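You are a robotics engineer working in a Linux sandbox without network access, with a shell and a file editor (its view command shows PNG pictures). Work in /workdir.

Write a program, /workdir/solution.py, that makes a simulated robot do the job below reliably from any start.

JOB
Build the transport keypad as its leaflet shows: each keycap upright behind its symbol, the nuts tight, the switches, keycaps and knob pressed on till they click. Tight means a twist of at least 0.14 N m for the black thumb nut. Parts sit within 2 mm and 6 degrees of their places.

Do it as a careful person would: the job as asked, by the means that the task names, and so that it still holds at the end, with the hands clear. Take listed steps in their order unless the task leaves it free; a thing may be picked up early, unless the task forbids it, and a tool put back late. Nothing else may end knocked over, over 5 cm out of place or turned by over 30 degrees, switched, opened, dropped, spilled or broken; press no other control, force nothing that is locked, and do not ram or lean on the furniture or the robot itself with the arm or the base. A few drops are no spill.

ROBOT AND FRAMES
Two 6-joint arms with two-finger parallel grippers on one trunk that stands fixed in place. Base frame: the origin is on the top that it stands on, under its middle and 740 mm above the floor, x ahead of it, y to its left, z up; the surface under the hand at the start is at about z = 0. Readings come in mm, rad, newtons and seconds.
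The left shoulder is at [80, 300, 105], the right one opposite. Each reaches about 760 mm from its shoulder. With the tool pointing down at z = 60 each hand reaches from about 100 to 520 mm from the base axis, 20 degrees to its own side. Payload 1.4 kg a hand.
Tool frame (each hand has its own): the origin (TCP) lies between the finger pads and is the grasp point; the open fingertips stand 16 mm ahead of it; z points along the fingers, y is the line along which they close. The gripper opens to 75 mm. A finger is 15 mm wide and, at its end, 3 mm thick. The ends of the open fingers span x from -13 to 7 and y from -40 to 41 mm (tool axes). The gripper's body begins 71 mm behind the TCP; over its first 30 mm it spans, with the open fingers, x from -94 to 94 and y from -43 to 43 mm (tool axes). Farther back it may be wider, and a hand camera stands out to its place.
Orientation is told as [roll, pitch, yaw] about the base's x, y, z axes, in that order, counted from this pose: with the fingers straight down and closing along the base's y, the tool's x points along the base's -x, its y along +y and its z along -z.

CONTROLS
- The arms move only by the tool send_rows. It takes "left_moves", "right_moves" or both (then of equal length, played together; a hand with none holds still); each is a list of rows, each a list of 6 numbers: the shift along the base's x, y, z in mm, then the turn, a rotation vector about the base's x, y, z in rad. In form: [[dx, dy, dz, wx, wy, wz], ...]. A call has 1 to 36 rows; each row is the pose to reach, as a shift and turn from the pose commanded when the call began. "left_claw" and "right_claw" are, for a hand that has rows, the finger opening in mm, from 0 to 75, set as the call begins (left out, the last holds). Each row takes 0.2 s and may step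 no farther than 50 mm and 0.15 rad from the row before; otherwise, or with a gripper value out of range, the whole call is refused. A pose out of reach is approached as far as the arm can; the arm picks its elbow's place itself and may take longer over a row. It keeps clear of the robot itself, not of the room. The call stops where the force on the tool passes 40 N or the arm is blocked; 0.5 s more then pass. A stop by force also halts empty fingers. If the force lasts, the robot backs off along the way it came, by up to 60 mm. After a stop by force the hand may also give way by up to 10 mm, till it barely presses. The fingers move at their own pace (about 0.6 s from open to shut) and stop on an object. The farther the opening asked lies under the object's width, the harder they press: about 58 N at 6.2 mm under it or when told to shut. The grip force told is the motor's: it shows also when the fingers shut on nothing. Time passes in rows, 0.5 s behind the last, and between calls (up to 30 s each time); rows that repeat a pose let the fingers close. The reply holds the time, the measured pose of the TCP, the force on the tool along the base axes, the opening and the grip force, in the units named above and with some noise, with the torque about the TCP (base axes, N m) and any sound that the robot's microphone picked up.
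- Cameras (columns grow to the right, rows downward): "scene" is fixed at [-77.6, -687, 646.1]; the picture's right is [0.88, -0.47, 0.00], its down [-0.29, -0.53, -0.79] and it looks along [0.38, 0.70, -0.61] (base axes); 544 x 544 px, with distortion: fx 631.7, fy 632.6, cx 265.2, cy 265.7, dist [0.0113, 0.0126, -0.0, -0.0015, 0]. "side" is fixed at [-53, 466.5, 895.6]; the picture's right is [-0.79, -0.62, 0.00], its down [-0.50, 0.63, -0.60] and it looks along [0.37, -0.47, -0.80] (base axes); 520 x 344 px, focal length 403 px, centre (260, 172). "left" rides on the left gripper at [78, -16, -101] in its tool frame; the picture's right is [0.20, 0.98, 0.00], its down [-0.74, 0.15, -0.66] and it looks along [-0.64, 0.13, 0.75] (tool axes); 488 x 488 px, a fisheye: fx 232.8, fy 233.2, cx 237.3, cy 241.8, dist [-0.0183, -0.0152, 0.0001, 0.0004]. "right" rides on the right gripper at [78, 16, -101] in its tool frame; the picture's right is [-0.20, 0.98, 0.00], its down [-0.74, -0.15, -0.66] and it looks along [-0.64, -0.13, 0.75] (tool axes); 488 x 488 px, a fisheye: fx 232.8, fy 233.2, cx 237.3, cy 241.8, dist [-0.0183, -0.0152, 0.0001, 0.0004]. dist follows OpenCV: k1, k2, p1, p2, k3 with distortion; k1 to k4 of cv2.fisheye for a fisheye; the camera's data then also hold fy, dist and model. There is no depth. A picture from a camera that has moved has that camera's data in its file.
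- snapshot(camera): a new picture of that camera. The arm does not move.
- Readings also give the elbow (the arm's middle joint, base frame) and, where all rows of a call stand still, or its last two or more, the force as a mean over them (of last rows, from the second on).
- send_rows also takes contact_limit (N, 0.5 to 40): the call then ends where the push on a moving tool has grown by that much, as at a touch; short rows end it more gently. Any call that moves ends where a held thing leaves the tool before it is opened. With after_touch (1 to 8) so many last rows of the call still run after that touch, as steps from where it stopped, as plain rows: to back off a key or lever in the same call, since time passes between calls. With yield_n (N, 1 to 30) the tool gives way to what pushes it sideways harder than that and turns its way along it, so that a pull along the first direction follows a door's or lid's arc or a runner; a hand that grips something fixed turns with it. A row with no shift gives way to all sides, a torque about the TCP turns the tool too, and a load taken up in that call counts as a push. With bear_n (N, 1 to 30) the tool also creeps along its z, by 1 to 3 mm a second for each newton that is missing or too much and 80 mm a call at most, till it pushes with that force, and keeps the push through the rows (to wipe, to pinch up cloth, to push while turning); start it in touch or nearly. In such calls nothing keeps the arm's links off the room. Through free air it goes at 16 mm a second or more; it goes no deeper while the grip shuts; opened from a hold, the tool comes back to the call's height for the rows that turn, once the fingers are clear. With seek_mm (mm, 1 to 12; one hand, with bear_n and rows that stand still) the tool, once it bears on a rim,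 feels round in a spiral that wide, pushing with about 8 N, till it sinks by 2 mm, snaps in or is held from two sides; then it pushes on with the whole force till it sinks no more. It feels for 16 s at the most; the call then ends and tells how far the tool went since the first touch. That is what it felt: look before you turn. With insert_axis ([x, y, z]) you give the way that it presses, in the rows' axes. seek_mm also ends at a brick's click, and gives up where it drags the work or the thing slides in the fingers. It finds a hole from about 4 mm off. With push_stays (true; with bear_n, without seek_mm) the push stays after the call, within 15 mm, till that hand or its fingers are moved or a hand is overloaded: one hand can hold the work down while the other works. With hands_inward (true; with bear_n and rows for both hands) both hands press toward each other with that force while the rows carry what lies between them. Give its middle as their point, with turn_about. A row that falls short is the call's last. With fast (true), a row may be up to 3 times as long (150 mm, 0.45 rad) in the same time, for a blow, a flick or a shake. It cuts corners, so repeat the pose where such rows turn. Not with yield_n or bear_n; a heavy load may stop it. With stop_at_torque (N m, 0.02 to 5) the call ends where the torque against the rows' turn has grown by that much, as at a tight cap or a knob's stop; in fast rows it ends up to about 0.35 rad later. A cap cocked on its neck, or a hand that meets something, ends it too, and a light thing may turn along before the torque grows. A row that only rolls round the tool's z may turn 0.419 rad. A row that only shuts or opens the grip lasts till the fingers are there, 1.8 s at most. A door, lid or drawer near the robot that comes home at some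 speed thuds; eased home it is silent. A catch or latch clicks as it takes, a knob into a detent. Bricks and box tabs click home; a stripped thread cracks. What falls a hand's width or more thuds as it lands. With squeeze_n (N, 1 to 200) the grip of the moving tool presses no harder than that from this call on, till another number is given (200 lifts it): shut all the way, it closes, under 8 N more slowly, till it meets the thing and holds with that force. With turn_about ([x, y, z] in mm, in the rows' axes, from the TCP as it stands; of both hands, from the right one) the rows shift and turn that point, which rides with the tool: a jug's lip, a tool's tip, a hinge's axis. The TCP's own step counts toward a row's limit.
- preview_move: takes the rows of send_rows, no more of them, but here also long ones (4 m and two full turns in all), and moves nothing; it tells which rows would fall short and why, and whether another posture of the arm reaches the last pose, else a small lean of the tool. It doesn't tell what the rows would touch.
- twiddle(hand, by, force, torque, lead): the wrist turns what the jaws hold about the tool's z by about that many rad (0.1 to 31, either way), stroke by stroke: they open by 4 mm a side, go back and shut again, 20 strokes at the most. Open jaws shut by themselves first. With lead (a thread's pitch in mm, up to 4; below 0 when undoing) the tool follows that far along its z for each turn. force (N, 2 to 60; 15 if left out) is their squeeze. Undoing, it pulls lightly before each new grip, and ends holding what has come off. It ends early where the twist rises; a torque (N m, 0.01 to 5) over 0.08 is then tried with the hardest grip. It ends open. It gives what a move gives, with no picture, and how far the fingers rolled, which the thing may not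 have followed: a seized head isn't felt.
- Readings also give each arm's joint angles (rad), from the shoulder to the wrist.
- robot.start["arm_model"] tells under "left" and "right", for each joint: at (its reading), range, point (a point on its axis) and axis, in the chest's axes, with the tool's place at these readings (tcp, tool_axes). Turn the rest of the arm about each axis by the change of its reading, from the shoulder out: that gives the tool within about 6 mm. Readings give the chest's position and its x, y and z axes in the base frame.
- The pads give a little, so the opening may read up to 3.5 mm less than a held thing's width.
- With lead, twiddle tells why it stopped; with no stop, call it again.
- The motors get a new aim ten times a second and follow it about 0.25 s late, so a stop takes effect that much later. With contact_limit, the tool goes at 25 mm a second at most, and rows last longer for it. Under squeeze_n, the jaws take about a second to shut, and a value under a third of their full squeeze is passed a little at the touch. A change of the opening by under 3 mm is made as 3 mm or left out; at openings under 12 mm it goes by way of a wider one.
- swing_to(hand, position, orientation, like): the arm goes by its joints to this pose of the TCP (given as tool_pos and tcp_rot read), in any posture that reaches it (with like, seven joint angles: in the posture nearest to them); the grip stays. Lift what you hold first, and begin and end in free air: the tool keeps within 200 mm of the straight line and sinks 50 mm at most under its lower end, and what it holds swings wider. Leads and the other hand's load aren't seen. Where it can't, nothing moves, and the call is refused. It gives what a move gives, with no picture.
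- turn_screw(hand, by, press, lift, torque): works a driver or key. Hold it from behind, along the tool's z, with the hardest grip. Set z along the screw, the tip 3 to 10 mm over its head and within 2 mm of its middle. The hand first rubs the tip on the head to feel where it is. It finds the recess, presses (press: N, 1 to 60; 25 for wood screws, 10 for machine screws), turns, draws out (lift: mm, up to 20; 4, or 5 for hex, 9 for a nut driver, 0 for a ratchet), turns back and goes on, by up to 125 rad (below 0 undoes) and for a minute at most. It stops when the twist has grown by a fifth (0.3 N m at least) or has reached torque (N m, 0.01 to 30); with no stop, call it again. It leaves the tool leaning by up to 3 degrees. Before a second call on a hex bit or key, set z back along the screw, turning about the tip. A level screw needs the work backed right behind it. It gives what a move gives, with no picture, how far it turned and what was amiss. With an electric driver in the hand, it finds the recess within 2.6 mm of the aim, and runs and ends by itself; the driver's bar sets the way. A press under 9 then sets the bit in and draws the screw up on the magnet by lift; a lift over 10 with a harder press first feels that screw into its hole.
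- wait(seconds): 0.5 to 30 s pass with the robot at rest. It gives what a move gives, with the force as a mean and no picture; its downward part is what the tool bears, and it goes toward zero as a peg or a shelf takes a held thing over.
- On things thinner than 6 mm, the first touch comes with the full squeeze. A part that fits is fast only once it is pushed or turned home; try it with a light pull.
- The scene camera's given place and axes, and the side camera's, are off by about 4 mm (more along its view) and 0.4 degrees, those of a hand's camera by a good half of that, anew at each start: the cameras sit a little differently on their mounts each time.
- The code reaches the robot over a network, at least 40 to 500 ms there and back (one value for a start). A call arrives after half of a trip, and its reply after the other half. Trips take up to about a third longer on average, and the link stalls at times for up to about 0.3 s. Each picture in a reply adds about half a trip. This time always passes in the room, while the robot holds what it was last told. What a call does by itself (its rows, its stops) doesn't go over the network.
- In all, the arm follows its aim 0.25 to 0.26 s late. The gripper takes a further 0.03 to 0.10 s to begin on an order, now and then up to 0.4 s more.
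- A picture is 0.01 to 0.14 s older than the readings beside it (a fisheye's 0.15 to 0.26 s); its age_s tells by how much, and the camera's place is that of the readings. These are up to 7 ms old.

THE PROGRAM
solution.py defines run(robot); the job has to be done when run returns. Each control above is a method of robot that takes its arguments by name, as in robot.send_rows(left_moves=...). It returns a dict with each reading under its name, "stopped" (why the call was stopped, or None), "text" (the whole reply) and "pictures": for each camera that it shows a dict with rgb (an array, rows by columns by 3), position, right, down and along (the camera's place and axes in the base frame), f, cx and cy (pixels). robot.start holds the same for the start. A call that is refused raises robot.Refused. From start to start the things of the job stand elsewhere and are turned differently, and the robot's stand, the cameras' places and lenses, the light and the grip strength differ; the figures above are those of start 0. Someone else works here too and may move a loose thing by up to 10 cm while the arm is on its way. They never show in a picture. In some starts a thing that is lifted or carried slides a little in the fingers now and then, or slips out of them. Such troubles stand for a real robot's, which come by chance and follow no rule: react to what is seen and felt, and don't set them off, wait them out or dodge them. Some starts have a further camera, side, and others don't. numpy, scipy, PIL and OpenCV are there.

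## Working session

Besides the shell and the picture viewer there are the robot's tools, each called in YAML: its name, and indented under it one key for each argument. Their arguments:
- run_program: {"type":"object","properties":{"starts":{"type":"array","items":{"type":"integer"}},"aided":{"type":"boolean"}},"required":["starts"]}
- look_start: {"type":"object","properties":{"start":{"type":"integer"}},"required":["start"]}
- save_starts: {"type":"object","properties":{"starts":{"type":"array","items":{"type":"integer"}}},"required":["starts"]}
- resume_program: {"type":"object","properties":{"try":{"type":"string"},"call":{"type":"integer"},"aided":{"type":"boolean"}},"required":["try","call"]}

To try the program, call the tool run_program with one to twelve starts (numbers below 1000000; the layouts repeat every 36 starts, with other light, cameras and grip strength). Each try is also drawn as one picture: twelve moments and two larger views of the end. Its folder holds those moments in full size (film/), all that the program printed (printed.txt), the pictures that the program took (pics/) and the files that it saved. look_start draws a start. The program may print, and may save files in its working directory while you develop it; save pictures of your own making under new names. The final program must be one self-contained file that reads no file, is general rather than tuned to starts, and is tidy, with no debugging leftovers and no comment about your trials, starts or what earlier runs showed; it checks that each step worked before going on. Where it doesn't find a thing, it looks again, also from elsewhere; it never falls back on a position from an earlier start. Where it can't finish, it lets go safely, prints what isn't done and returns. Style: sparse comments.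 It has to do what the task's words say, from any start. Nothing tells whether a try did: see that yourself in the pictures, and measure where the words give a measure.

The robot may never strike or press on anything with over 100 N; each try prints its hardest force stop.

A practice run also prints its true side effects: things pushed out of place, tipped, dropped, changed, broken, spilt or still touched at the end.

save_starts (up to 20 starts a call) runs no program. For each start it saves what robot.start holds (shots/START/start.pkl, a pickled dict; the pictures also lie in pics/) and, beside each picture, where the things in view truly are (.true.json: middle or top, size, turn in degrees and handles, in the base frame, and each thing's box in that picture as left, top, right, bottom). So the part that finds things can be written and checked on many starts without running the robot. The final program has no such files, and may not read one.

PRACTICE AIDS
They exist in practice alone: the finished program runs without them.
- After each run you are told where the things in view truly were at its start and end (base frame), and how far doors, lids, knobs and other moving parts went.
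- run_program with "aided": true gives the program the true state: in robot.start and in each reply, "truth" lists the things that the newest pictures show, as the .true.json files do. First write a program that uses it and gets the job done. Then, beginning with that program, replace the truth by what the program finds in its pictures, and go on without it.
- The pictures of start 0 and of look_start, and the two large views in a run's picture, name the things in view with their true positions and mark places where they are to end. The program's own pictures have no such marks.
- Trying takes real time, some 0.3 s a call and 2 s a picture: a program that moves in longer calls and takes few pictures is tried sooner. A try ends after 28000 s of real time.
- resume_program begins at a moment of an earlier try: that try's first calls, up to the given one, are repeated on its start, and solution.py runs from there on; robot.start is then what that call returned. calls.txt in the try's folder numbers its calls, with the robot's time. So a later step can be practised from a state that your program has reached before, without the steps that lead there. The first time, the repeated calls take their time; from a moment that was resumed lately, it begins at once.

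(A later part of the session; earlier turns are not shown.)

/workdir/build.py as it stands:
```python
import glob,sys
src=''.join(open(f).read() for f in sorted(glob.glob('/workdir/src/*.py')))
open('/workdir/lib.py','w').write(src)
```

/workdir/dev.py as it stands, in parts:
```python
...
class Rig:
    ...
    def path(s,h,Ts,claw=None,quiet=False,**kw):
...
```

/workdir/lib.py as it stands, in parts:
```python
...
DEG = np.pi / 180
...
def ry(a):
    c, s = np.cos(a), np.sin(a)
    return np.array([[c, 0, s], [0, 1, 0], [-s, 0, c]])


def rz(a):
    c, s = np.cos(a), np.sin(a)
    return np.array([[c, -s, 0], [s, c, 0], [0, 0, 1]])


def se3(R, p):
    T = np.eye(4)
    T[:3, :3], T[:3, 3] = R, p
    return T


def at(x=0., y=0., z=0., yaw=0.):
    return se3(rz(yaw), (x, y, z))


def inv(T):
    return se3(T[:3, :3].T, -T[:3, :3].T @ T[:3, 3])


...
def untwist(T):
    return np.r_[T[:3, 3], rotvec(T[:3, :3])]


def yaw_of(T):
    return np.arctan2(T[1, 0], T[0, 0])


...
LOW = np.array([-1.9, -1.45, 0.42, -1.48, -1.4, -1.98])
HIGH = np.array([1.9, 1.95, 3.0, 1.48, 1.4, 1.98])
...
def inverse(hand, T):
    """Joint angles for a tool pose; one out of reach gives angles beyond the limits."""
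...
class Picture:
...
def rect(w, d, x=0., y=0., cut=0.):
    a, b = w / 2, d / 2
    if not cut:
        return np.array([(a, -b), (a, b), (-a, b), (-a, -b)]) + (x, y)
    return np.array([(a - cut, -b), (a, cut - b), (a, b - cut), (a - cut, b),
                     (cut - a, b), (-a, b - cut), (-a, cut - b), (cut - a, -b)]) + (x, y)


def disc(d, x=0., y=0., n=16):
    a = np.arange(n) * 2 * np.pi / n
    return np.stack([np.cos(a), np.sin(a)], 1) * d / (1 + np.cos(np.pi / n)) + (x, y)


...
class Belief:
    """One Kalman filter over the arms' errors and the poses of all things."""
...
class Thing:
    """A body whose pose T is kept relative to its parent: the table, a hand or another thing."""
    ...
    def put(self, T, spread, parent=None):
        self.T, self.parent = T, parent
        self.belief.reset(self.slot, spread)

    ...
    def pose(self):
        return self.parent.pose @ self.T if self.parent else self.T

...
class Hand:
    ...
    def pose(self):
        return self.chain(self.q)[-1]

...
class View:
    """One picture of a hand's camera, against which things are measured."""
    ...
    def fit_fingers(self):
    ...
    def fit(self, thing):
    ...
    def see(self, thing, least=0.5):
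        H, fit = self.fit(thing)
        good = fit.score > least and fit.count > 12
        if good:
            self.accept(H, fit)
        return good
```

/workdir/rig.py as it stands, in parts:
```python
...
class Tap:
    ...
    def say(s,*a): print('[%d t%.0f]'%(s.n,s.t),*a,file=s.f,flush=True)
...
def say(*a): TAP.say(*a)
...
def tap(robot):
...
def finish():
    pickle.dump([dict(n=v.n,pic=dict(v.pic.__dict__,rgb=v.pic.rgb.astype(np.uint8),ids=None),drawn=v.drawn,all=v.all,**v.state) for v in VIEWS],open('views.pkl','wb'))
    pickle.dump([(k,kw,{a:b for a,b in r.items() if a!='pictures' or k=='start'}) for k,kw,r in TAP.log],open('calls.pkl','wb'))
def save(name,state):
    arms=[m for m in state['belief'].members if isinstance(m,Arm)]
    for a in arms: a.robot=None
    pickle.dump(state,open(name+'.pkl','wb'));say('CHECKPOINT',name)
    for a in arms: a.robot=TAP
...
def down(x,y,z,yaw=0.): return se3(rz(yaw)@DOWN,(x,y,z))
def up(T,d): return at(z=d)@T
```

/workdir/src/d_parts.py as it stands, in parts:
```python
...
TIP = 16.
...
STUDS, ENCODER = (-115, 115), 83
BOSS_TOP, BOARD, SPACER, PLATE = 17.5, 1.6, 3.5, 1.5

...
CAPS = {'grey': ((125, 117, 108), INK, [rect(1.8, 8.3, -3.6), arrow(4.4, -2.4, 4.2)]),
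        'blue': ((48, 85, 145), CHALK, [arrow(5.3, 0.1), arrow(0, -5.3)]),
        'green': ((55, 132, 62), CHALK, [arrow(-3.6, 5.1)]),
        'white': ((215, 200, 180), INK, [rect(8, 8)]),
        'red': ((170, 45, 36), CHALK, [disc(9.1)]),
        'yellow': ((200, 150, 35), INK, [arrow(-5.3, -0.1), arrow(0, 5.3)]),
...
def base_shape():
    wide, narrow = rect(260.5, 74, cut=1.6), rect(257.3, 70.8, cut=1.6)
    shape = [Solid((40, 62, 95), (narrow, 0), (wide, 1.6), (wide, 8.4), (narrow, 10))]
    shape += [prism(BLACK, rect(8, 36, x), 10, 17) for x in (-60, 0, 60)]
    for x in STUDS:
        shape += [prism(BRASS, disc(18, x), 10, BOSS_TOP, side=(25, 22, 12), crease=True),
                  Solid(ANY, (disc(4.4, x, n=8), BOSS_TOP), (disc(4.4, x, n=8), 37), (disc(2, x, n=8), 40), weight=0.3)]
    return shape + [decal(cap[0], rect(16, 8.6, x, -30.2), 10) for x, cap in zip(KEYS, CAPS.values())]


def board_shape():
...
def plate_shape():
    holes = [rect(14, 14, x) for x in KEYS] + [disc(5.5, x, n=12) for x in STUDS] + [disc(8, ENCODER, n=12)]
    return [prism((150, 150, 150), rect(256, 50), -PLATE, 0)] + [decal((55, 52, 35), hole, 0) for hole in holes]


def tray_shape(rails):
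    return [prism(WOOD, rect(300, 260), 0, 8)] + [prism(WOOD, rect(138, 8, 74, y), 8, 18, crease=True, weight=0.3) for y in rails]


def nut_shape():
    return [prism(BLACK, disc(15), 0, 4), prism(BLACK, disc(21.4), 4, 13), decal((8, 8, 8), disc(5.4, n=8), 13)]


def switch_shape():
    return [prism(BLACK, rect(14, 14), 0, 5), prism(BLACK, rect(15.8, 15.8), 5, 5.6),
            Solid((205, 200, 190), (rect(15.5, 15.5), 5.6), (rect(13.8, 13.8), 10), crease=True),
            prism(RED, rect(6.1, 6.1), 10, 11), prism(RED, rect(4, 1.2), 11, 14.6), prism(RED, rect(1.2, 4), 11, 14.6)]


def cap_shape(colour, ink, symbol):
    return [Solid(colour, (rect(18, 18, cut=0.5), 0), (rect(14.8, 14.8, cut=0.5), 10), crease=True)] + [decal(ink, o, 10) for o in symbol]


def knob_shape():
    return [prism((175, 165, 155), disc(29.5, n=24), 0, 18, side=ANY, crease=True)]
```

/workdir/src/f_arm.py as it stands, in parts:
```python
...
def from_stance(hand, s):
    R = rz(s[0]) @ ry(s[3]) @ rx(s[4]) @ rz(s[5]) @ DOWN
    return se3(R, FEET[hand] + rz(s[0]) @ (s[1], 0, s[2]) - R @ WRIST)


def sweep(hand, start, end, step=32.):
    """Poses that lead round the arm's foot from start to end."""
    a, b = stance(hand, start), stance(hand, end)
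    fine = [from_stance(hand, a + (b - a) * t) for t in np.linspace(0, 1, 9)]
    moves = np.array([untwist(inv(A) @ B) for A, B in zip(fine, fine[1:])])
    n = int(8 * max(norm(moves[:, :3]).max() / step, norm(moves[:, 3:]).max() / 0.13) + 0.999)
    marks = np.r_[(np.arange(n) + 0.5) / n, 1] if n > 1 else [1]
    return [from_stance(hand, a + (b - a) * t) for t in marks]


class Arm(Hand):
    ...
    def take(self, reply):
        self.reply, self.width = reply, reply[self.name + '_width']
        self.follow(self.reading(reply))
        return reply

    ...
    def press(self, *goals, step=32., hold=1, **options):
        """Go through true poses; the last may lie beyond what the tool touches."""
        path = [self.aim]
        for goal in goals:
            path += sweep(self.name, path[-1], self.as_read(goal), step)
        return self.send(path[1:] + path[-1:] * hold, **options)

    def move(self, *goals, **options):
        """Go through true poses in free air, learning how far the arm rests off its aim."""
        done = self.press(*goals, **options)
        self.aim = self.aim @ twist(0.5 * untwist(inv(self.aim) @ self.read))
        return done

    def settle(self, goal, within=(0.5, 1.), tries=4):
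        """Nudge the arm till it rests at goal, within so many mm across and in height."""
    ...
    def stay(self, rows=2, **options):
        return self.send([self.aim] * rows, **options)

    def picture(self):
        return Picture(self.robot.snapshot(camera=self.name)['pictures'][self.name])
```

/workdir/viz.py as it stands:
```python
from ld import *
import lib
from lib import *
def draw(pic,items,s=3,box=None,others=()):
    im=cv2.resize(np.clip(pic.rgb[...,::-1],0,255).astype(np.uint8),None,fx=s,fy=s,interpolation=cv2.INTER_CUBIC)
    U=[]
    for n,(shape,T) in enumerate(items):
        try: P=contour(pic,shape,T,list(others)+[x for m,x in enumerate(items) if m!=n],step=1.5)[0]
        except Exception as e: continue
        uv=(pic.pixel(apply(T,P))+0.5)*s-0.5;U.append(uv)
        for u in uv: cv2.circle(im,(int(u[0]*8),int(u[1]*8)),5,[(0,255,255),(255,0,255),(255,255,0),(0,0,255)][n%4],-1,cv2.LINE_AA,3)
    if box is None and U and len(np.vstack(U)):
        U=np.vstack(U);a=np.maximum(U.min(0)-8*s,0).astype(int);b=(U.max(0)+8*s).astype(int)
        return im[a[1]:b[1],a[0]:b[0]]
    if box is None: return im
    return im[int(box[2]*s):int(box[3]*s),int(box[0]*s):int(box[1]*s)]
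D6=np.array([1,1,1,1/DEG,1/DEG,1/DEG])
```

View /workdir/v/a.png

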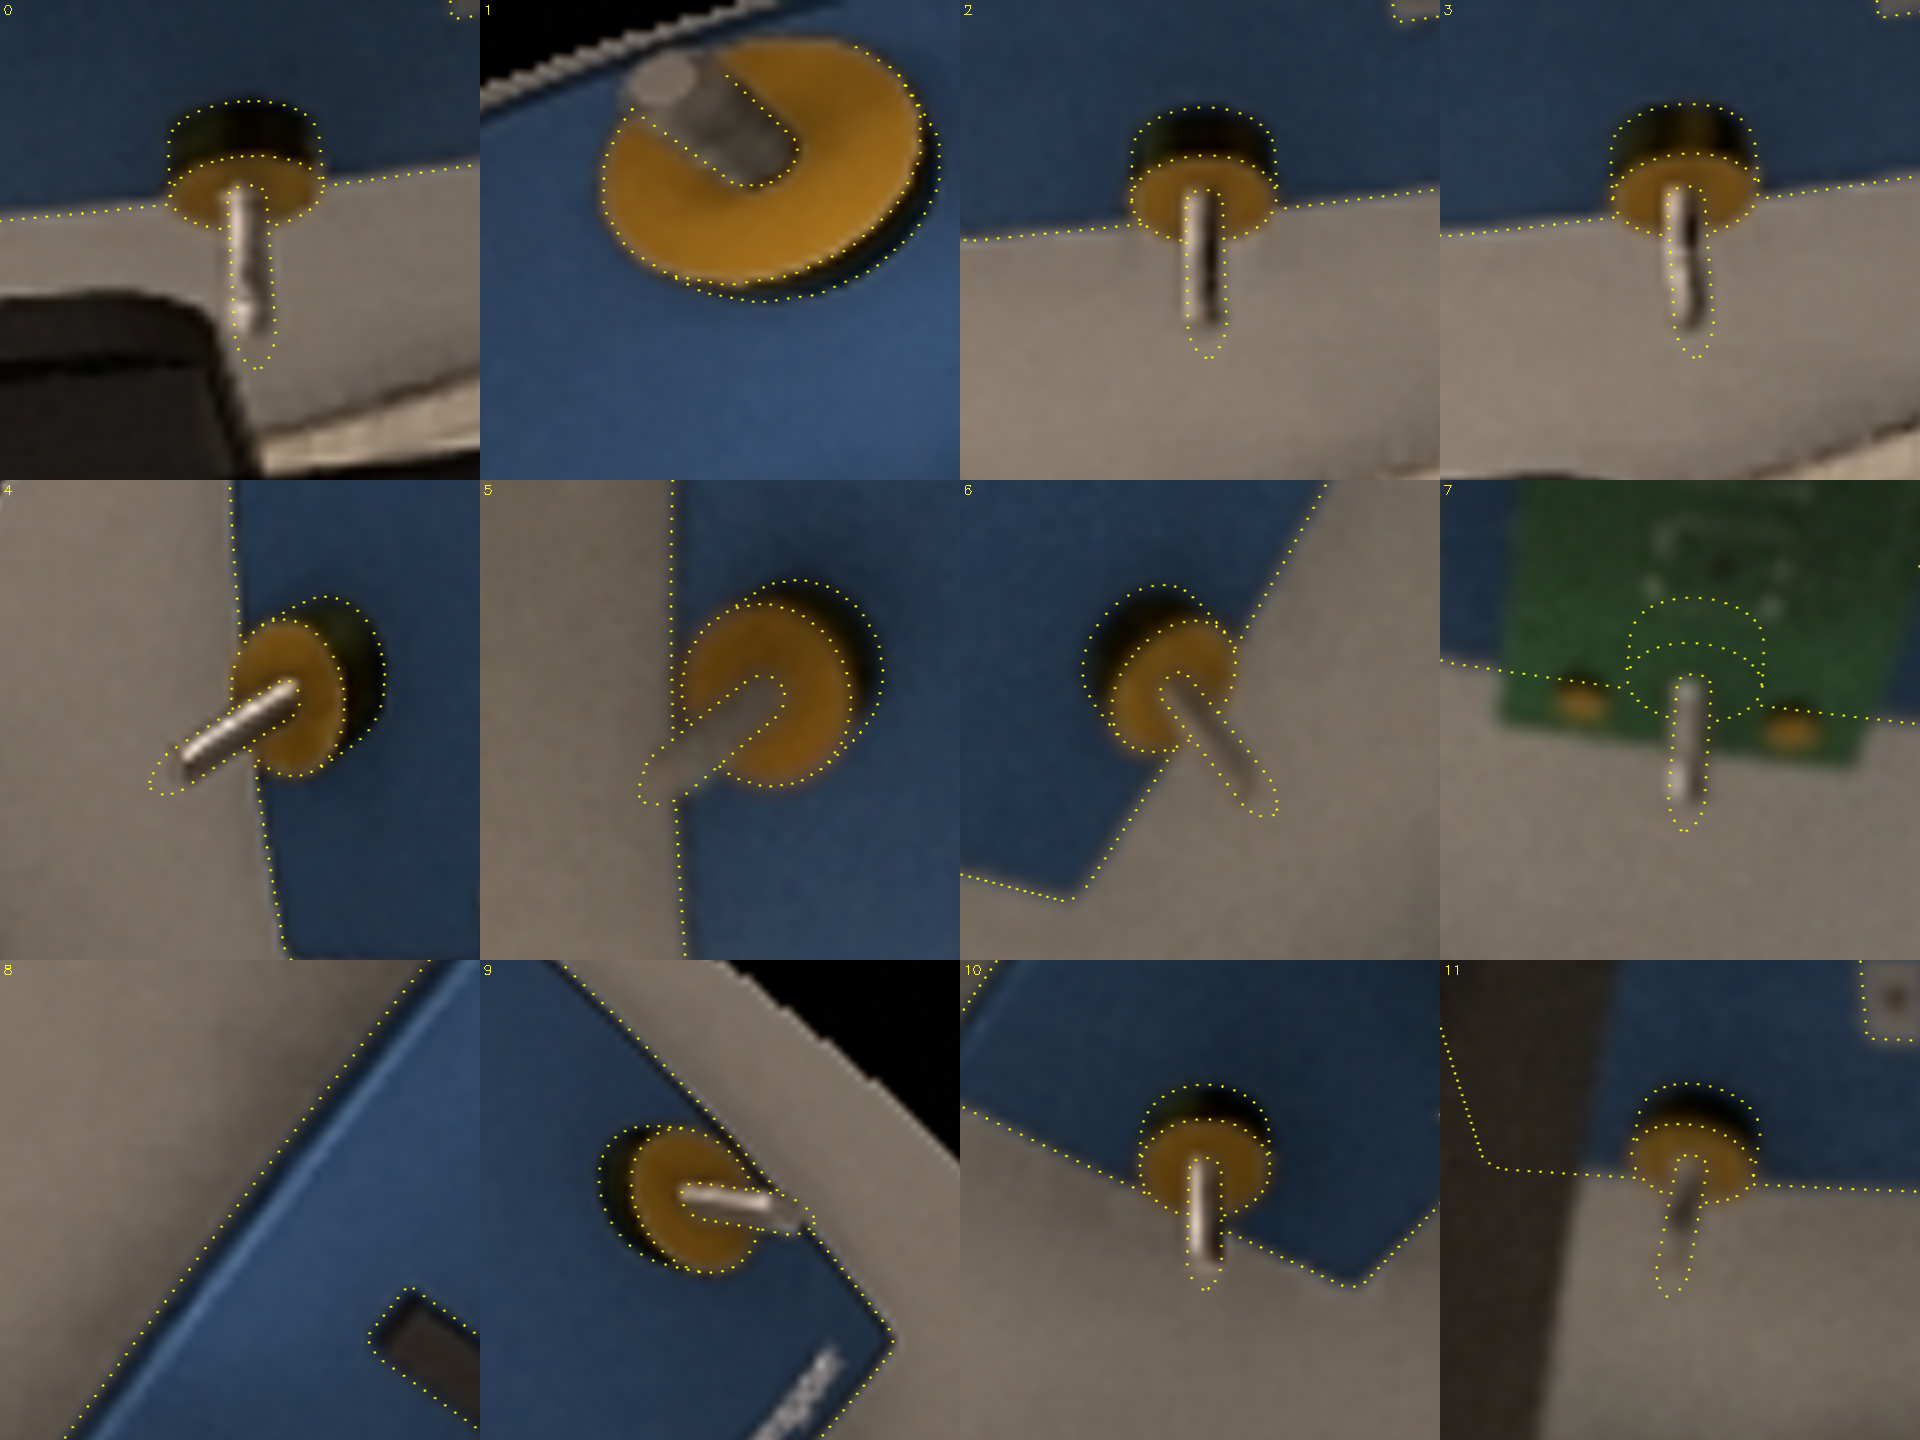

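```bash
cd /workdir && python - <<'E'
s=open('src/d_parts.py').read()
s=s.replace("BOSS_TOP, BOARD, SPACER, PLATE = 17.5, 1.6, 3.5, 1.5","BASE_TOP, BOSS_TOP, STUD_TOP = 13, 20.4, 40\nBOARD, SPACER, PLATE = 1.6, 3.5, 1.5")
s=s.replace("(narrow, 0), (wide, 1.6), (wide, 8.4), (narrow, 10))","(narrow, 3), (wide, 4.6), (wide, 11.4), (narrow, BASE_TOP))").replace("rect(8, 36, x), 10, 17)","rect(8, 36, x), BASE_TOP, 20)").replace("disc(18, x), 10, BOSS_TOP","disc(18, x), BASE_TOP, BOSS_TOP").replace("(disc(4.4, x, n=8), 37), (disc(2, x, n=8), 40)","(disc(4.4, x, n=8), 39), (disc(2.8, x, n=8), STUD_TOP)").replace("x, -30.2), 10)","x, -30.2), BASE_TOP)")
open('src/d_parts.py','w').write(s)
s=open('src/f_arm.py').read()
s=s.replace('''def sweep(hand''','''def room(hand, T):
    """How far the joints are from their limits at this pose, in rad."""
    q = inverse(hand, T)
    return min((q - LOW).min(), (HIGH - q).min())


def drawn_in(hand, s):
    """The pose of a stance, drawn toward the arm's foot as far as its reach requires."""
    s = s.copy()
    for _ in range(100):
        T = from_stance(hand, s)
        q = inverse(hand, T)
        if q[3] < HIGH[3] and q[2] > LOW[2]:
            break
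        s[1] -= 2
    return T


def sweep(hand''').replace("fine = [from_stance(hand, a","fine = [drawn_in(hand, a").replace("return [from_stance(hand, a + (b - a) * t) for t in marks]","return [drawn_in(hand, a + (b - a) * t) for t in marks]")
open('src/f_arm.py','w').write(s)
E
cat > solution.py <<'E'
import sys; sys.path.insert(0,'/workdir')
from rig import *
def run(robot):
  robot=tap(robot)
  try:
    b=Belief();L,R=Arm(robot,b,'left'),Arm(robot,b,'right');th=[]
    def mk(kind,shape,T,sp): t=Thing(b,kind,shape);t.put(T,sp);th.append(t);return t
    flat=(3,3,.1,.001,.001,.03)
    base=mk('base',base_shape(),at(314,-1,0,154*DEG),flat)
    tray=mk('tray',tray_shape(()),at(335,-285,0,-4*DEG),flat)
    rack=mk('rack',tray_shape((-65,65)),at(341,267,0,0),flat)
    plate=mk('plate',plate_shape(),at(379,267,19.5,-90*DEG),(3,3,.2,.002,.002,.03))
    board=mk('board',board_shape(),se3(rz(162*DEG)@ry(-5*DEG),(488,269,13)),(4,4,4,.05,.05,.03))
    nuts=[mk('nut',nut_shape(),at(x,y,8),flat) for x,y in((437,-205),(436,-249))]
    sw=[mk('switch',switch_shape(),at(x,y,8,a*DEG),flat) for x,y,a in((291,351,0),(291,295,0),(291,239,0),(291,183,0),(231,323,0),(242,282,-15),(231,211,0))]
    caps=[mk(k,cap_shape(*CAPS[k]),at(x,y,8,a*DEG),flat) for k,(x,y,a) in zip(CAPS,((252,-225,-94),(320,-257,-94),(252,-343,-21),(312,-369,-94),(343,-199,-34),(248,-280,-94),(316,-313,-94)))]
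    knob=mk('knob',knob_shape(),at(406,-350,8),flat)
    ST=dict(belief=b,L=L,R=R,th=th)
    for a in(L,R): say('fingers',View(a,th,Picture(robot.start['pictures'][a.name])).fit_fingers().score)
    def look(a,*ts):
        v=View(a,th);return [v.see(t) for t in ts]
    for T in (down(400,290,100),down(450,280,70),down(400,260,70,1.4),down(330,250,90,-.6)):
        L.move(T,hold=2);look(L,plate,board)
    look(L,*sw)
    for T in (down(330,60,90,-.6),down(290,-10,70,-2.)):
        L.move(T,hold=2);look(L,base)
    L.move(down(300,300,120))
    for T,ts in ((down(350,-280,120),[tray,*caps,*nuts]),(down(330,-60,110,.3),[base]),(down(290,40,70,1.5),[base]),(down(330,0,60,-.45),[base])):
        R.move(T,hold=2);look(R,*ts)
    G=lambda x,y,z,yaw: base.pose@down(x,y,z,yaw)
    R.move(G(0,0,13+TIP+25,np.pi),claw=55,hold=2);look(R,base)
    R.move(G(0,0,13+TIP+2,np.pi),step=10);R.settle(G(0,0,13+TIP+1,np.pi),(1,1))
    R.stay(5,claw=0)
    base.put(inv(R.pose)@base.pose,(1,1,1,.02,.02,.03),R)
    goal=at(245,-10,0,180*DEG)
    R.move(up(R.pose,25),up(goal,25)@inv(base.T),step=15,hold=2);look(R,base)
    R.press(up(goal,-3)@inv(base.T),step=5,hold=2)
    P=base.pose;R.stay(4,claw=55);base.put(at(P[0,3],P[1,3],0,yaw_of(P)),flat)
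    R.move(up(R.pose,50),hold=2);look(R,base);say('base',untwist(base.pose)*D6)
    R.move(down(300,-300,120))
    for part,seat,below in((board,at(z=BOSS_TOP+BOARD),BOARD+3),(plate,at(z=BOSS_TOP+BOARD+SPACER+PLATE),PLATE+2.5)):
        g=down(10 if part is board else 0,0,-below+TIP,np.pi)
        L.move(up(L.pose,20),down(300,300,90),up(part.pose@g,30),claw=68,hold=2);look(L,part)
        L.move(up(part.pose@g,1),step=10);L.settle(part.pose@g,(1,.7))
        L.stay(6,claw=0,squeeze_n=30)
        part.put(inv(L.pose)@part.pose,(1,2,1,.04,.04,.03),L)
        L.move(up(L.pose,45),down(330,200,75),base.pose@at(0,-35,34)@seat@inv(part.T),hold=2);look(L,part,base)
        L.move(base.pose@at(0,0,25)@seat@inv(part.T),hold=2);look(L,part,base)
        L.settle(base.pose@at(0,0,23)@seat@inv(part.T),(.5,2))
        for dz in (17,10,3,-3):
            L.press(base.pose@at(0,0,dz)@seat@inv(part.T),step=4);say('on base',untwist(inv(base.pose@seat)@part.pose)*D6)
        L.stay(4,claw=64);part.put(seat,(.5,.5,.5,.005,.005,.005),base)
        L.move(up(L.pose,40),hold=2);look(L,base,part);say('on base',untwist(part.T)*D6)
    L.move(down(300,300,100))
    save('c1',ST)
    nut=nuts[0];g=down(0,0,3+TIP)
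    R.move(up(nut.pose@g,25),claw=40,hold=2);look(R,nut,nuts[1],knob)
    R.move(up(nut.pose@g,1),step=10);R.settle(nut.pose@g,(.7,.7));look(R,nut)
    R.stay(6,claw=0,squeeze_n=25)
    T=inv(R.pose)@nut.pose;T[1,3]=0;nut.put(T,(.7,.2,.5,.01,.01,.001),R);look(R,nut)
    seat=lambda dz:base.pose@at(115,0,STUD_TOP+dz,np.pi+1.2)@inv(nut.T)
    R.move(up(R.pose,45),seat(10),hold=2);look(R,nut,base,plate)
    R.move(seat(4));R.settle(seat(3),(.4,1.5));look(R,nut,base,plate);R.settle(seat(3),(.4,1.5))
    save('c2',ST)
    for dz in (0,-3,-6,-9,-12):
        R.press(seat(dz),step=3);say('nut',(inv(base.pose)@nut.pose)[:3,3]-(115,0,STUD_TOP))
    look(R,nut,base,plate)
    save('c3',ST)
    for i in range(2):
        R.take(robot.twiddle(hand='right',by=12,lead=0.8,torque=0.2));say('nut',(inv(base.pose)@nut.pose)[:3,3]-(115,0,STUD_TOP))
        View(R,th).fit(base)
  finally: finish()
E
python build.py; python -c "import rig"
```

```text
(no output)
```

run_program:
  starts: [0]

```text
start 0: the program ran to its end; ended at 264 s after 106 calls; force stops 0; side effects: pad plate is still touched; pad nut0 is still touched; picture: runs/009_start0/film.png
truly, at the start (base frame, mm): keypad base middle [314.0, -1.0, 20.0], turned 154.0 degrees; circuit board middle [488.0, 269.0, 21.0], turned 162.0 degrees; switch plate middle [379.0, 267.0, 19.0], turned -90.0 degrees; black thumb nut middle [437.0, -205.0, 15.0], turned 101.0 degrees; black thumb nut middle [436.0, -249.0, 15.0], turned 99.0 degrees; key switch middle [291.0, 351.0, 16.0], turned -90.0 degrees; key switch middle [291.0, 295.0, 16.0], turned -90.0 degrees; key switch middle [291.0, 239.0, 16.0], turned -90.0 degrees; key switch middle [291.0, 183.0, 16.0], turned -90.0 degrees; key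 switch middle [231.0, 323.0, 16.0], turned -90.0 degrees; key switch middle [242.0, 282.0, 16.0], turned 165.0 degrees; key switch middle [231.0, 211.0, 16.0], turned -90.0 degrees; grey keycap middle [252.0, -225.0, 13.0], turned -94.0 degrees; blue keycap middle [320.0, -257.0, 13.0], turned -94.0 degrees; green keycap middle [252.0, -343.0, 13.0], turned -21.0 degrees; white keycap middle [312.0, -369.0, 13.0], turned -94.0 degrees
truly, at the end (base frame, mm): keypad base middle [248.0, -8.0, 20.0], turned 179.0 degrees; circuit board middle [247.0, -65.0, 17.0], turned 180.0 degrees; switch plate middle [248.0, -7.0, 22.0], turned 179.0 degrees; black thumb nut middle [133.0, -6.0, 39.0], turned -28.0 degrees; black thumb nut middle [383.0, -286.0, 15.0], turned 93.0 degrees; key switch middle [291.0, 351.0, 16.0], turned -90.0 degrees; key switch middle [291.0, 295.0, 16.0], turned -90.0 degrees; key switch middle [291.0, 239.0, 16.0], turned -90.0 degrees; key switch middle [291.0, 183.0, 16.0], turned -90.0 degrees; key switch middle [231.0, 323.0, 16.0], turned -90.0 degrees; key switch middle [242.0, 282.0, 16.0], turned 165.0 degrees; key switch middle [231.0, 211.0, 16.0], turned -90.0 degrees; grey keycap middle [252.0, -225.0, 13.0], turned -94.0 degrees; blue keycap middle [320.0, -257.0, 13.0], turned -94.0 degrees; green keycap middle [252.0, -343.0, 13.0], turned -21.0 degrees; white keycap middle [312.0, -369.0, 13.0], turned -94.0 degrees
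```

```bash
cd /workdir && cut -c1-420 runs/009*/out.txt | sed -n '/\[8 /,$p'
```

```text
[8 t13]   fit plate 0.57 174 [ 0.51  1.18  0.48  0.01  0.15 -0.09] sd [1.24 1.87 1.27] 0.05s
[8 t13]   fit board 0.84 124 [-0.15 -0.12  0.14  0.07  0.05  0.01] sd [0.28 0.39 0.46] 0.05s
[9 t13]   fit switch 0.56 47 [ 0.93 -0.59  0.03 -0.01  0.01 -0.6 ] sd [3.51 3.57 0.58] 0.30s
[9 t13]   fit switch 0.68 64 [ 0.57 -1.17  0.16 -0.02  0.06  0.41] sd [3.37 3.41 0.54] 0.03s
[9 t13]   fit switch 0.59 52 [ 0.38 -0.54  0.09  0.    0.04 -0.43] sd [3.35 3.32 0.55] 0.03s
[9 t13]   fit switch 0.63 52 [ 0.6  -0.92  0.12 -0.03  0.02  0.07] sd [3.39 3.26 0.62] 0.03s
[9 t13]   fit switch 0.62 65 [ 0.74 -0.97  0.4   0.02  0.12 -0.25] sd [3.23 3.26 0.7 ] 0.03s
[9 t13]   fit switch 0.57 62 [ 0.95 -0.08 -0.18  0.01 -0.08  0.48] sd [3.19 3.21 0.61] 0.03s
[9 t13]   fit switch 0.63 61 [ 0.54 -0.27 -0.09  0.02 -0.03  0.04] sd [3.21 3.19 0.66] 0.02s
[10 t16] l send 10  [332.1   59.8   90.46] yaw-34.4 tilt0.6 F [-1.54  1.55 -0.79] w 74.9 0.1
[11 t16]   fit base 0.78 417 [-3.19 -0.31  4.56  0.86  0.25  0.12] sd [3.51 3.56 2.37] 0.66s
[12 t21] l send 14  [288.1   -7.61  71.07] yaw-114.2 tilt0.5 F [ 0.12 -0.02  0.3 ] w 74.9 0.0
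[13 t21]   fit base 0.85 577 [-0.5   0.49  1.1  -0.15  0.11  0.08] sd [1.25 0.97 1.01] 0.07s
[14 t25] l send 18  [303.01 298.71 118.54] yaw-0.6 tilt0.3 F [ 0.7 -0.4  0.9] w 74.9 0.0
[15 t27] r send 5  [ 351.  -280.4  119.8] yaw-0.0 tilt0.6 F [ 2.37 -0.19  1.31] w 74.9 0.2
[16 t27]   fit tray 0.99 199 [-0.27  2.35  5.72  0.87  0.21 -2.75] sd [16.56 12.9  12.13] 0.40s
[16 t27]   fit grey 0.88 63 [-2.44  2.31  0.06 -0.02  0.06 -0.35] sd [4.48 4.24 0.43] 0.26s
[16 t27]   fit blue 0.88 61 [-0.46 -0.95 -0.03  0.02 -0.01 -0.45] sd [3.68 3.61 0.28] 0.27s
[16 t27]   fit green 0.92 55 [-0.61  3.36 -0.08  0.01 -0.02 -0.18] sd [3.76 3.45 0.37] 0.25s
[16 t27]   fit white 0.85 42 [-2.63 -1.28 -0.05  0.    0.01 -0.4 ] sd [3.37 3.55 0.39] 0.25s
[16 t27]   fit red 0.95 55 [ 0.5  -2.48 -0.03  0.   -0.01 -0.06] sd [3.53 3.28 0.47] 0.26s
[16 t27]   fit yellow 0.79 61 [-0.07  1.35  0.03 -0.02 -0.04 -0.09] sd [3.29 3.23 0.3 ] 0.03s
[16 t27]   fit purple 0.96 60 [-0.83 -0.74 -0.03  0.02 -0.02 -0.1 ] sd [3.21 3.22 0.23] 0.03s
[16 t27]   fit nut 0.00 0 [0. 0. 0. 0. 0. 0.] sd [3.27 3.46 0.52] 0.01s
[16 t27]   fit nut 0.78 21 [-4.31 -1.53 -0.11 -0.03  0.02 -0.1 ] sd [3.2  3.46 0.41] 0.03s
[17 t31] r send 11  [329.22 -60.25 112.29] yaw17.1 tilt0.6 F [-1.26 -0.91 -0.59] w 74.9 0.0
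[18 t31]   fit base 0.94 476 [ 3.84 -0.56 -2.41 -0.14 -0.74 -0.22] sd [3.41 3.7  4.96] 0.63s
[19 t35] r send 13  [290.55  40.23  71.15] yaw85.6 tilt0.3 F [-0.59 -0.17 -0.21] w 74.9 0.1
[20 t35]   fit base 0.97 650 [ 2.04 -1.32  2.71 -0.66 -0.05  0.15] sd [1.32 1.69 1.58] 0.06s
[21 t40] r send 18  [327.83  -0.55  51.82] yaw-25.2 tilt1.1 F [-0.04  0.52 -0.42] w 74.9 0.0
[22 t40]   fit base 0.87 567 [-1.    2.42 -4.42  0.24 -0.32 -0.29] sd [2.37 1.44 1.29] 0.07s
[23 t41] r send 3 {'right_claw': 55.0} [318.05  -3.26  51.99] yaw-26.4 tilt0.3 F [2.47 1.88 0.51] w 54.9 0.0
[24 t41]   fit base 0.92 530 [ 0.53 -0.26 -0.08 -0.22 -0.11  0.08] sd [0.53 0.35 0.32] 0.06s
[25 t43] r send 5  [315.05  -1.37  32.56] yaw-26.4 tilt0.4 F [ 0.1 -0.1  0. ] w 54.9 0.0
[26 t44] r send 1  [313.87  -1.05  31.11] yaw-26.1 tilt0.5 F [0.6 1.1 0.6] w 54.9 0.0
[27 t45] r send 1  [313.08  -1.1   29.81] yaw-26.1 tilt0.2 F [-0.2 -0.8  0.6] w 54.9 0.0
[28 t46] r send 1  [313.56  -0.88  29.67] yaw-26.0 tilt0.2 F [ 0.3 -0.4 -0.4] w 54.9 0.0
[29 t47] r send 5 {'right_claw': 0.0} [313.52  -2.04  29.49] yaw-26.0 tilt0.6 F [-1.47 -1.74  0.21] w 35.7 58.0
[30 t50] r send 11  [246.22 -13.75  38.46] yaw-0.3 tilt3.0 F [ 0.22  0.28 -6.69] w 35.7 58.0
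[31 t50]   fit base 0.95 492 [-0.68  1.24 -0.31  0.14  0.19  0.02] sd [1.02 1.01 1.02] 0.07s
[32 t52] r send 7  [245.15 -10.37  29.69] yaw0.3 tilt0.8 F [2.57 0.69 0.07] w 35.7 57.9
[33 t54] r send 4 {'right_claw': 55.0} [245.03  -9.26  31.14] yaw0.3 tilt0.3 F [1.73 1.29 0.09] w 54.6 0.1
[34 t56] r send 5  [244.45  -9.87  83.7 ] yaw0.6 tilt0.4 F [-0.86 -0.66 -1.45] w 54.6 0.2
[35 t56]   fit base 0.94 533 [ 0.24  1.15 -0.46  0.16 -0.1   0.02] sd [3.27 3.29 1.03] 0.06s
[35 t56] base [ 246.33  -11.33   -0.     -0.     -0.01 -179.8 ]
[36 t59] r send 13  [ 301.58 -300.14  123.34] yaw0.1 tilt0.2 F [ 1.  -0.2  0. ] w 54.6 0.0
[37 t62] l send 13 {'left_claw': 68.0} [457.28 275.    56.73] yaw-17.8 tilt5.3 F [-4.69  0.82 -1.09] w 67.9 0.1
[38 t62]   fit board 0.82 394 [ 1.19  0.15  0.14 -0.09 -0.32 -0.04] sd [0.6  0.77 0.7 ] 0.06s
[39 t64] l send 6  [475.64 272.75  27.9 ] yaw-18.3 tilt6.0 F [-2.  -0.3  0.2] w 67.9 0.1
[40 t65] l send 1  [479.84 272.6   25.24] yaw-18.4 tilt5.6 F [-8.3  0.1 -1.3] w 67.9 0.1
[41 t66] l send 1  [480.68 270.93  26.17] yaw-18.4 tilt5.2 F [ 8.5 -1.6  3.6] w 67.9 0.6
[42 t67] l send 1  [479.23 270.42  25.85] yaw-18.7 tilt5.0 F [-6.5  0.7  0.6] w 67.9 0.0
[43 t68] l send 1  [479.81 269.48  25.41] yaw-18.5 tilt5.6 F [-1.9  0.9  1.5] w 67.9 0.0
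[44 t70] l send 6 {'squeeze_n': 30, 'left_claw': 0.0} [480.05 270.08  25.22] yaw-18.4 tilt5.5 F [-0.49 -0.04  1.88] w 49.3 27.1
[45 t75] l send 20  [235.93  23.25  64.19] yaw0.3 tilt1.1 F [-0.03 -0.03 -0.23] w 49.3 27.5
[46 t75]   fit board 0.85 439 [-0.11  0.49  0.4  -0.04 -0.29 -0.07] sd [1.01 2.   1.02] 0.08s
[46 t75]   fit base 0.93 197 [-0.97 -1.36 -0.04 -0.05 -0.06  0.1 ] sd [0.87 1.03 0.62] 0.05s
[47 t77] l send 5  [239.24 -13.76  55.59] yaw0.3 tilt0.7 F [-1.18  2.93 -1.21] w 49.3 27.5
[48 t77]   fit board 0.75 387 [-0.01 -0.05  0.04 -0.01  0.02  0.05] sd [0.13 0.12 0.14] 0.06s
[48 t77]   fit base 0.96 154 [-0.23  0.81 -0.51  0.12 -0.11 -0.06] sd [0.57 0.59 0.48] 0.05s
[49 t78] l send 1  [238.73 -11.93  55.89] yaw0.2 tilt0.6 F [ 0.4 -0.7 -0.9] w 49.3 27.4
[50 t79] l send 1  [237.3   -9.43  55.56] yaw0.2 tilt0.5 F [-2.7  3.9 -2. ] w 49.3 27.2
[51 t80] l send 1  [237.7  -10.46  56.02] yaw0.4 tilt0.2 F [ 2.6 -1.9 -0.6] w 49.3 27.6
[52 t80] l send 1  [238.48 -10.99  56.37] yaw0.5 tilt0.3 F [-0.7  0.6 -1.5] w 49.3 27.7
[53 t82] l send 4  [239.44 -12.45  52.71] yaw0.4 tilt0.7 F [ 0.5 -1.7  0.4] w 49.3 27.6
[53 t82] on base [-0.88  1.63 19.48  0.27  0.31  0.16]
[54 t83] l send 4  [239.32 -12.66  52.33] yaw0.5 tilt0.7 F [ 2.1 -2.2  4.9] w 49.3 27.5
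[54 t83] on base [-0.75  1.86 19.1   0.39  0.3   0.21]
[55 t85] l send 4  [239.24 -12.53  52.19] yaw0.5 tilt1.1 F [ 0.9 -1.7  8.5] w 49.3 27.3
[55 t85] on base [-0.71  1.78 18.99  0.69  0.52  0.2 ]
[56 t86] l send 4  [239.03 -12.46  51.85] yaw0.5 tilt1.7 F [ 1.4 -1.3 10.8] w 49.3 27.9
[56 t86] on base [-0.56  1.85 18.68  1.34  0.78  0.19]
[57 t88] l send 4 {'left_claw': 64.0} [237.02  -9.14  33.38] yaw0.4 tilt0.2 F [ 0.26 -0.32  1.61] w 64.0 0.0
[58 t89] l send 5  [238.02 -11.29  71.55] yaw0.4 tilt0.3 F [-0.88  0.83 -1.19] w 64.0 0.1
[59 t89]   fit base 0.83 259 [ 0.04 -0.14  0.05 -0.03 -0.08  0.03] sd [0.55 0.49 0.61] 0.05s
[59 t89]   fit board 0.22 104 [ 0.11  0.34  0.23  0.06  0.12 -0.03] sd [0.53 0.52 0.53] 0.05s
[59 t89] on base [ 0.  0. 22.  0.  0.  0.]
[60 t96] l send 30 {'left_claw': 68.0} [379.04 264.62  64.92] yaw89.4 tilt0.4 F [ 0.03 -0.27 -0.15] w 68.2 0.1
[61 t96]   fit plate 0.87 437 [ 0.4   0.08 -0.13 -0.29 -0.11 -0.01] sd [0.56 0.64 0.56] 0.06s
[62 t98] l send 6  [380.4  266.2   35.32] yaw89.6 tilt0.5 F [ 0.  -0.1  0.8] w 68.2 0.1
[63 t99] l send 1  [378.03 266.    30.59] yaw89.9 tilt0.2 F [-0.1 -0.9  0.7] w 68.2 0.0
[64 t100] l send 1  [378.49 266.78  30.04] yaw89.8 tilt0.2 F [-0.5 -0.8 -0.8] w 68.2 0.0
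[65 t100] l send 1  [378.69 266.61  30.55] yaw89.9 tilt0.1 F [-1.2  0.9 -0.2] w 68.2 0.1
[66 t101] l send 1  [380.29 266.5   32.1 ] yaw89.8 tilt0.2 F [3.1 0.1 0.2] w 68.2 0.3
[67 t104] l send 6 {'squeeze_n': 30, 'left_claw': 0.0} [380.1  265.83  32.03] yaw89.9 tilt0.0 F [0.63 0.29 0.21] w 49.3 27.8
[68 t110] l send 27  [248.82  22.89  73.09] yaw0.2 tilt0.1 F [-1.23  1.74 -1.25] w 49.3 28.0
[69 t110]   fit plate 0.67 324 [ 0.76  1.14  0.09 -0.1   0.05 -0.12] sd [1.01 2.01 1.02] 0.07s
[69 t110]   fit base 0.13 11 [-0.04 -0.76 -0.46 -0.2   0.07 -0.18] sd [0.57 0.55 0.55] 0.05s
[70 t112] l send 5  [250.58 -10.47  64.65] yaw0.4 tilt0.3 F [-1.67  2.34 -1.66] w 49.3 28.3
[71 t112]   fit plate 0.72 351 [-0.04  0.05 -0.09 -0.18 -0.03 -0.02] sd [0.13 0.13 0.16] 0.06s
[71 t112]   fit base 0.12 8 [ 0.   -0.09 -0.03 -0.02  0.   -0.01] sd [0.55 0.54 0.52] 0.06s
[72 t113] l send 1  [247.15 -10.05  60.22] yaw0.7 tilt0.6 F [ 0.2  0.1 -1. ] w 49.3 28.1
[73 t114] l send 1  [246.41 -10.45  62.73] yaw0.5 tilt0.2 F [-1.   0.8 -1.4] w 49.3 27.7
[74 t115] l send 1  [246.93 -10.15  62.64] yaw0.6 tilt0.2 F [-0.1  1.2 -0.7] w 49.3 27.8
[75 t116] l send 1  [247.21 -10.97  63.33] yaw0.5 tilt0.4 F [-0.4  0.4 -0.9] w 49.3 27.3
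[76 t117] l send 4  [248.54 -12.33  59.77] yaw0.5 tilt0.8 F [ 0.8  0.3 -0.1] w 49.3 28.4
[76 t117] on base [-0.51  1.88 20.24  0.56  0.33 -0.02]
[77 t118] l send 4  [248.7  -12.32  54.59] yaw0.4 tilt1.0 F [-0.3 -1.3  1.7] w 49.3 27.7
[77 t118] on base [-0.69  1.89 15.05  0.67  0.44 -0.07]
[78 t120] l send 4  [248.71 -12.46  54.1 ] yaw0.4 tilt1.1 F [ 1.9 -2.1  9.1] w 49.3 28.0
[78 t120] on base [-0.7   2.07 14.57  0.79  0.44 -0.09]
[79 t121] l send 4  [248.49 -12.34  54.13] yaw0.4 tilt1.5 F [ 2.  -1.7  7. ] w 49.3 27.9
[79 t121] on base [-0.53  2.02 14.59  1.14  0.66 -0.1 ]
[80 t123] l send 4 {'left_claw': 64.0} [249.33 -13.26  48.44] yaw0.4 tilt1.5 F [ 0.58 -0.56  2.28] w 64.4 0.0
[81 t124] l send 5  [250.36 -15.83  87.8 ] yaw0.3 tilt2.2 F [-0.54 -0.13 -1.11] w 64.4 0.1
[82 t124]   fit base 0.53 160 [ 0.2   0.48 -0.21  0.1   0.03 -0.08] sd [0.64 0.63 0.55] 0.06s
[82 t124]   fit plate 0.18 84 [-1.47  0.67  0.75  0.07 -0.2   0.12] sd [0.53 0.52 0.56] 0.05s
[82 t124] on base [ 0.  0. 27.  0.  0.  0.]
[83 t128] l send 14  [301.66 299.34 103.24] yaw-0.2 tilt0.6 F [-1.1 -0.1 -0.8] w 64.4 0.1
[83 t128] CHECKPOINT c1
[84 t130] r send 9 {'right_claw': 40.0} [ 437.79 -205.29   57.14] yaw0.4 tilt0.9 F [-3.03 -0.72 -0.76] w 39.5 0.2
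[85 t130]   fit nut 0.72 31 [-1.04  1.68 -1.04 -0.01  0.18 -0.07] sd [3.22 3.22 1.11] 0.03s
[85 t130]   fit nut 0.00 0 [-0.01 -0.01 -0.   -0.    0.   -0.  ] sd [1.06 1.18 0.9 ] 0.03s
[85 t130]   fit knob 0.67 28 [ 1.64  5.25 -1.06  0.22  0.09  0.06] sd [3.26 3.19 1.03] 0.03s
[86 t132] r send 5  [ 435.29 -204.11   31.42] yaw-0.2 tilt0.4 F [ 0.1 -1.4  0.3] w 39.5 0.0
[87 t133] r send 1  [ 436.74 -203.69   27.54] yaw-0.2 tilt0.1 F [0.3 0.6 0. ] w 39.5 0.0
[88 t133]   fit nut 0.63 34 [-0.69 -1.01 -0.65 -0.11  0.08 -0.11] sd [0.78 0.67 0.78] 0.03s
[89 t136] r send 6 {'squeeze_n': 25, 'right_claw': 0.0} [ 436.61 -203.59   26.78] yaw0.0 tilt0.0 F [-0.08 -0.24  0.64] w 20.6 21.9
[90 t136]   fit nut 0.61 19 [-0.23  0.06 -0.33 -0.02  0.18 -0.01] sd [0.72 0.25 0.54] 0.03s
[91 t141] r send 20  [131.72 -11.47  64.84] yaw68.8 tilt0.6 F [0.9  2.42 0.12] w 20.6 22.0
[92 t141]   fit nut 0.66 21 [ 0.21 -0.01 -0.14  0.08  0.14  0.  ] sd [0.4  0.19 0.46] 0.03s
[92 t141]   fit base 0.29 59 [-1.38 -0.14  1.64 -0.03  0.52  0.  ] sd [0.7  1.11 0.99] 0.05s
[92 t141]   fit plate 0.71 238 [ 0.31  3.64  5.67 -0.67  2.75 -0.18] sd [0.82 1.17 1.11] 0.05s
[93 t142] r send 2  [131.61 -11.12  61.57] yaw69.2 tilt0.3 F [0.2 0.7 0.1] w 20.6 21.9
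[94 t143] r send 1  [131.9  -11.09  61.87] yaw69.4 tilt0.2 F [0.4 2.2 0.4] w 20.6 21.9
[95 t144] r send 1  [133.04 -11.43  61.95] yaw69.5 tilt0.4 F [-1.   0.6  0.1] w 20.6 21.8
[96 t144]   fit nut 0.61 19 [ 0.   -0.01 -0.15  0.04  0.13  0.  ] sd [0.37 0.17 0.44] 0.03s
[96 t144]   fit base 0.32 62 [-0.76  0.39  0.29  0.12  0.39  0.16] sd [0.66 0.55 0.57] 0.05s
[96 t144]   fit plate 0.79 258 [-0.73 -0.12  0.43 -0.3   1.86 -0.43] sd [0.5  0.33 0.41] 0.05s
[96 t144] CHECKPOINT c2
[97 t146] r send 4  [133.57 -11.57  59.02] yaw69.4 tilt0.6 F [-0.5  0.5  0.4] w 20.6 22.5
[97 t146] nut [-0.63 -0.13 -0.16]
[98 t147] r send 4  [133.42 -11.94  56.74] yaw69.4 tilt0.7 F [1.5 0.  0.5] w 20.6 22.0
[98 t147] nut [-0.49  0.23 -2.44]
[99 t149] r send 4  [133.2  -12.11  54.06] yaw69.4 tilt0.7 F [ 0.4  0.2 -0.4] w 20.6 22.2
[99 t149] nut [-0.28  0.38 -5.12]
[100 t150] r send 4  [133.21 -12.03  52.55] yaw69.4 tilt0.9 F [0.7 0.6 0.8] w 20.6 22.4
[100 t150] nut [-0.31  0.27 -6.63]
[101 t151] r send 2  [133.4  -11.86  50.26] yaw69.4 tilt0.8 F [ 1.3 -1.1  1.1] w 20.6 22.1
[101 t151] nut [-0.5   0.12 -8.92]
[102 t151]   fit nut 0.63 20 [ 0.06  0.   -0.09  0.04  0.12  0.  ] sd [0.36 0.16 0.43] 0.04s
[102 t151]   fit base 0.34 55 [-0.25 -0.17 -0.21  0.11  0.16  0.3 ] sd [0.48 0.58 0.68] 0.06s
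[102 t151]   fit plate 0.78 253 [-0.17 -0.29  0.09 -0.27  0.69 -0.3 ] sd [0.27 0.36 0.52] 0.05s
[102 t151] CHECKPOINT c3
[103 t216] r twid 0 {'hand': 'right', 'by': 12, 'lead': 0.8, 'torque': 0.2} [129.81  -9.49  39.83] yaw-42.7 tilt1.8 F [0.51 0.75 0.35] w 74.5 0.0 fingers rolled: 3.683 strokes: 4
[103 t216] nut [  2.71  -2.71 -19.39]
[104 t216]   fit base 0.71 158 [ 2.01 -0.58 -3.4   0.53 -0.65  0.25] sd [0.61 0.83 0.85] 0.05s
[105 t264] r twid 0 {'hand': 'right', 'by': 12, 'lead': 0.8, 'torque': 0.2} [124.33 -19.42  34.96] yaw29.1 tilt2.1 F [-2.72 -1.78 -0.55] w 31.1 10.6 fingers rolled: 0.0 strokes: 0 stopped: the grip shut on nothing
[105 t264] nut [  8.83   8.48 -24.24]
[106 t264]   fit base 0.57 66 [-1.07 -0.65  0.26 -0.1  -0.26 -0.02] sd [0.56 0.9  0.76] 0.05s
```

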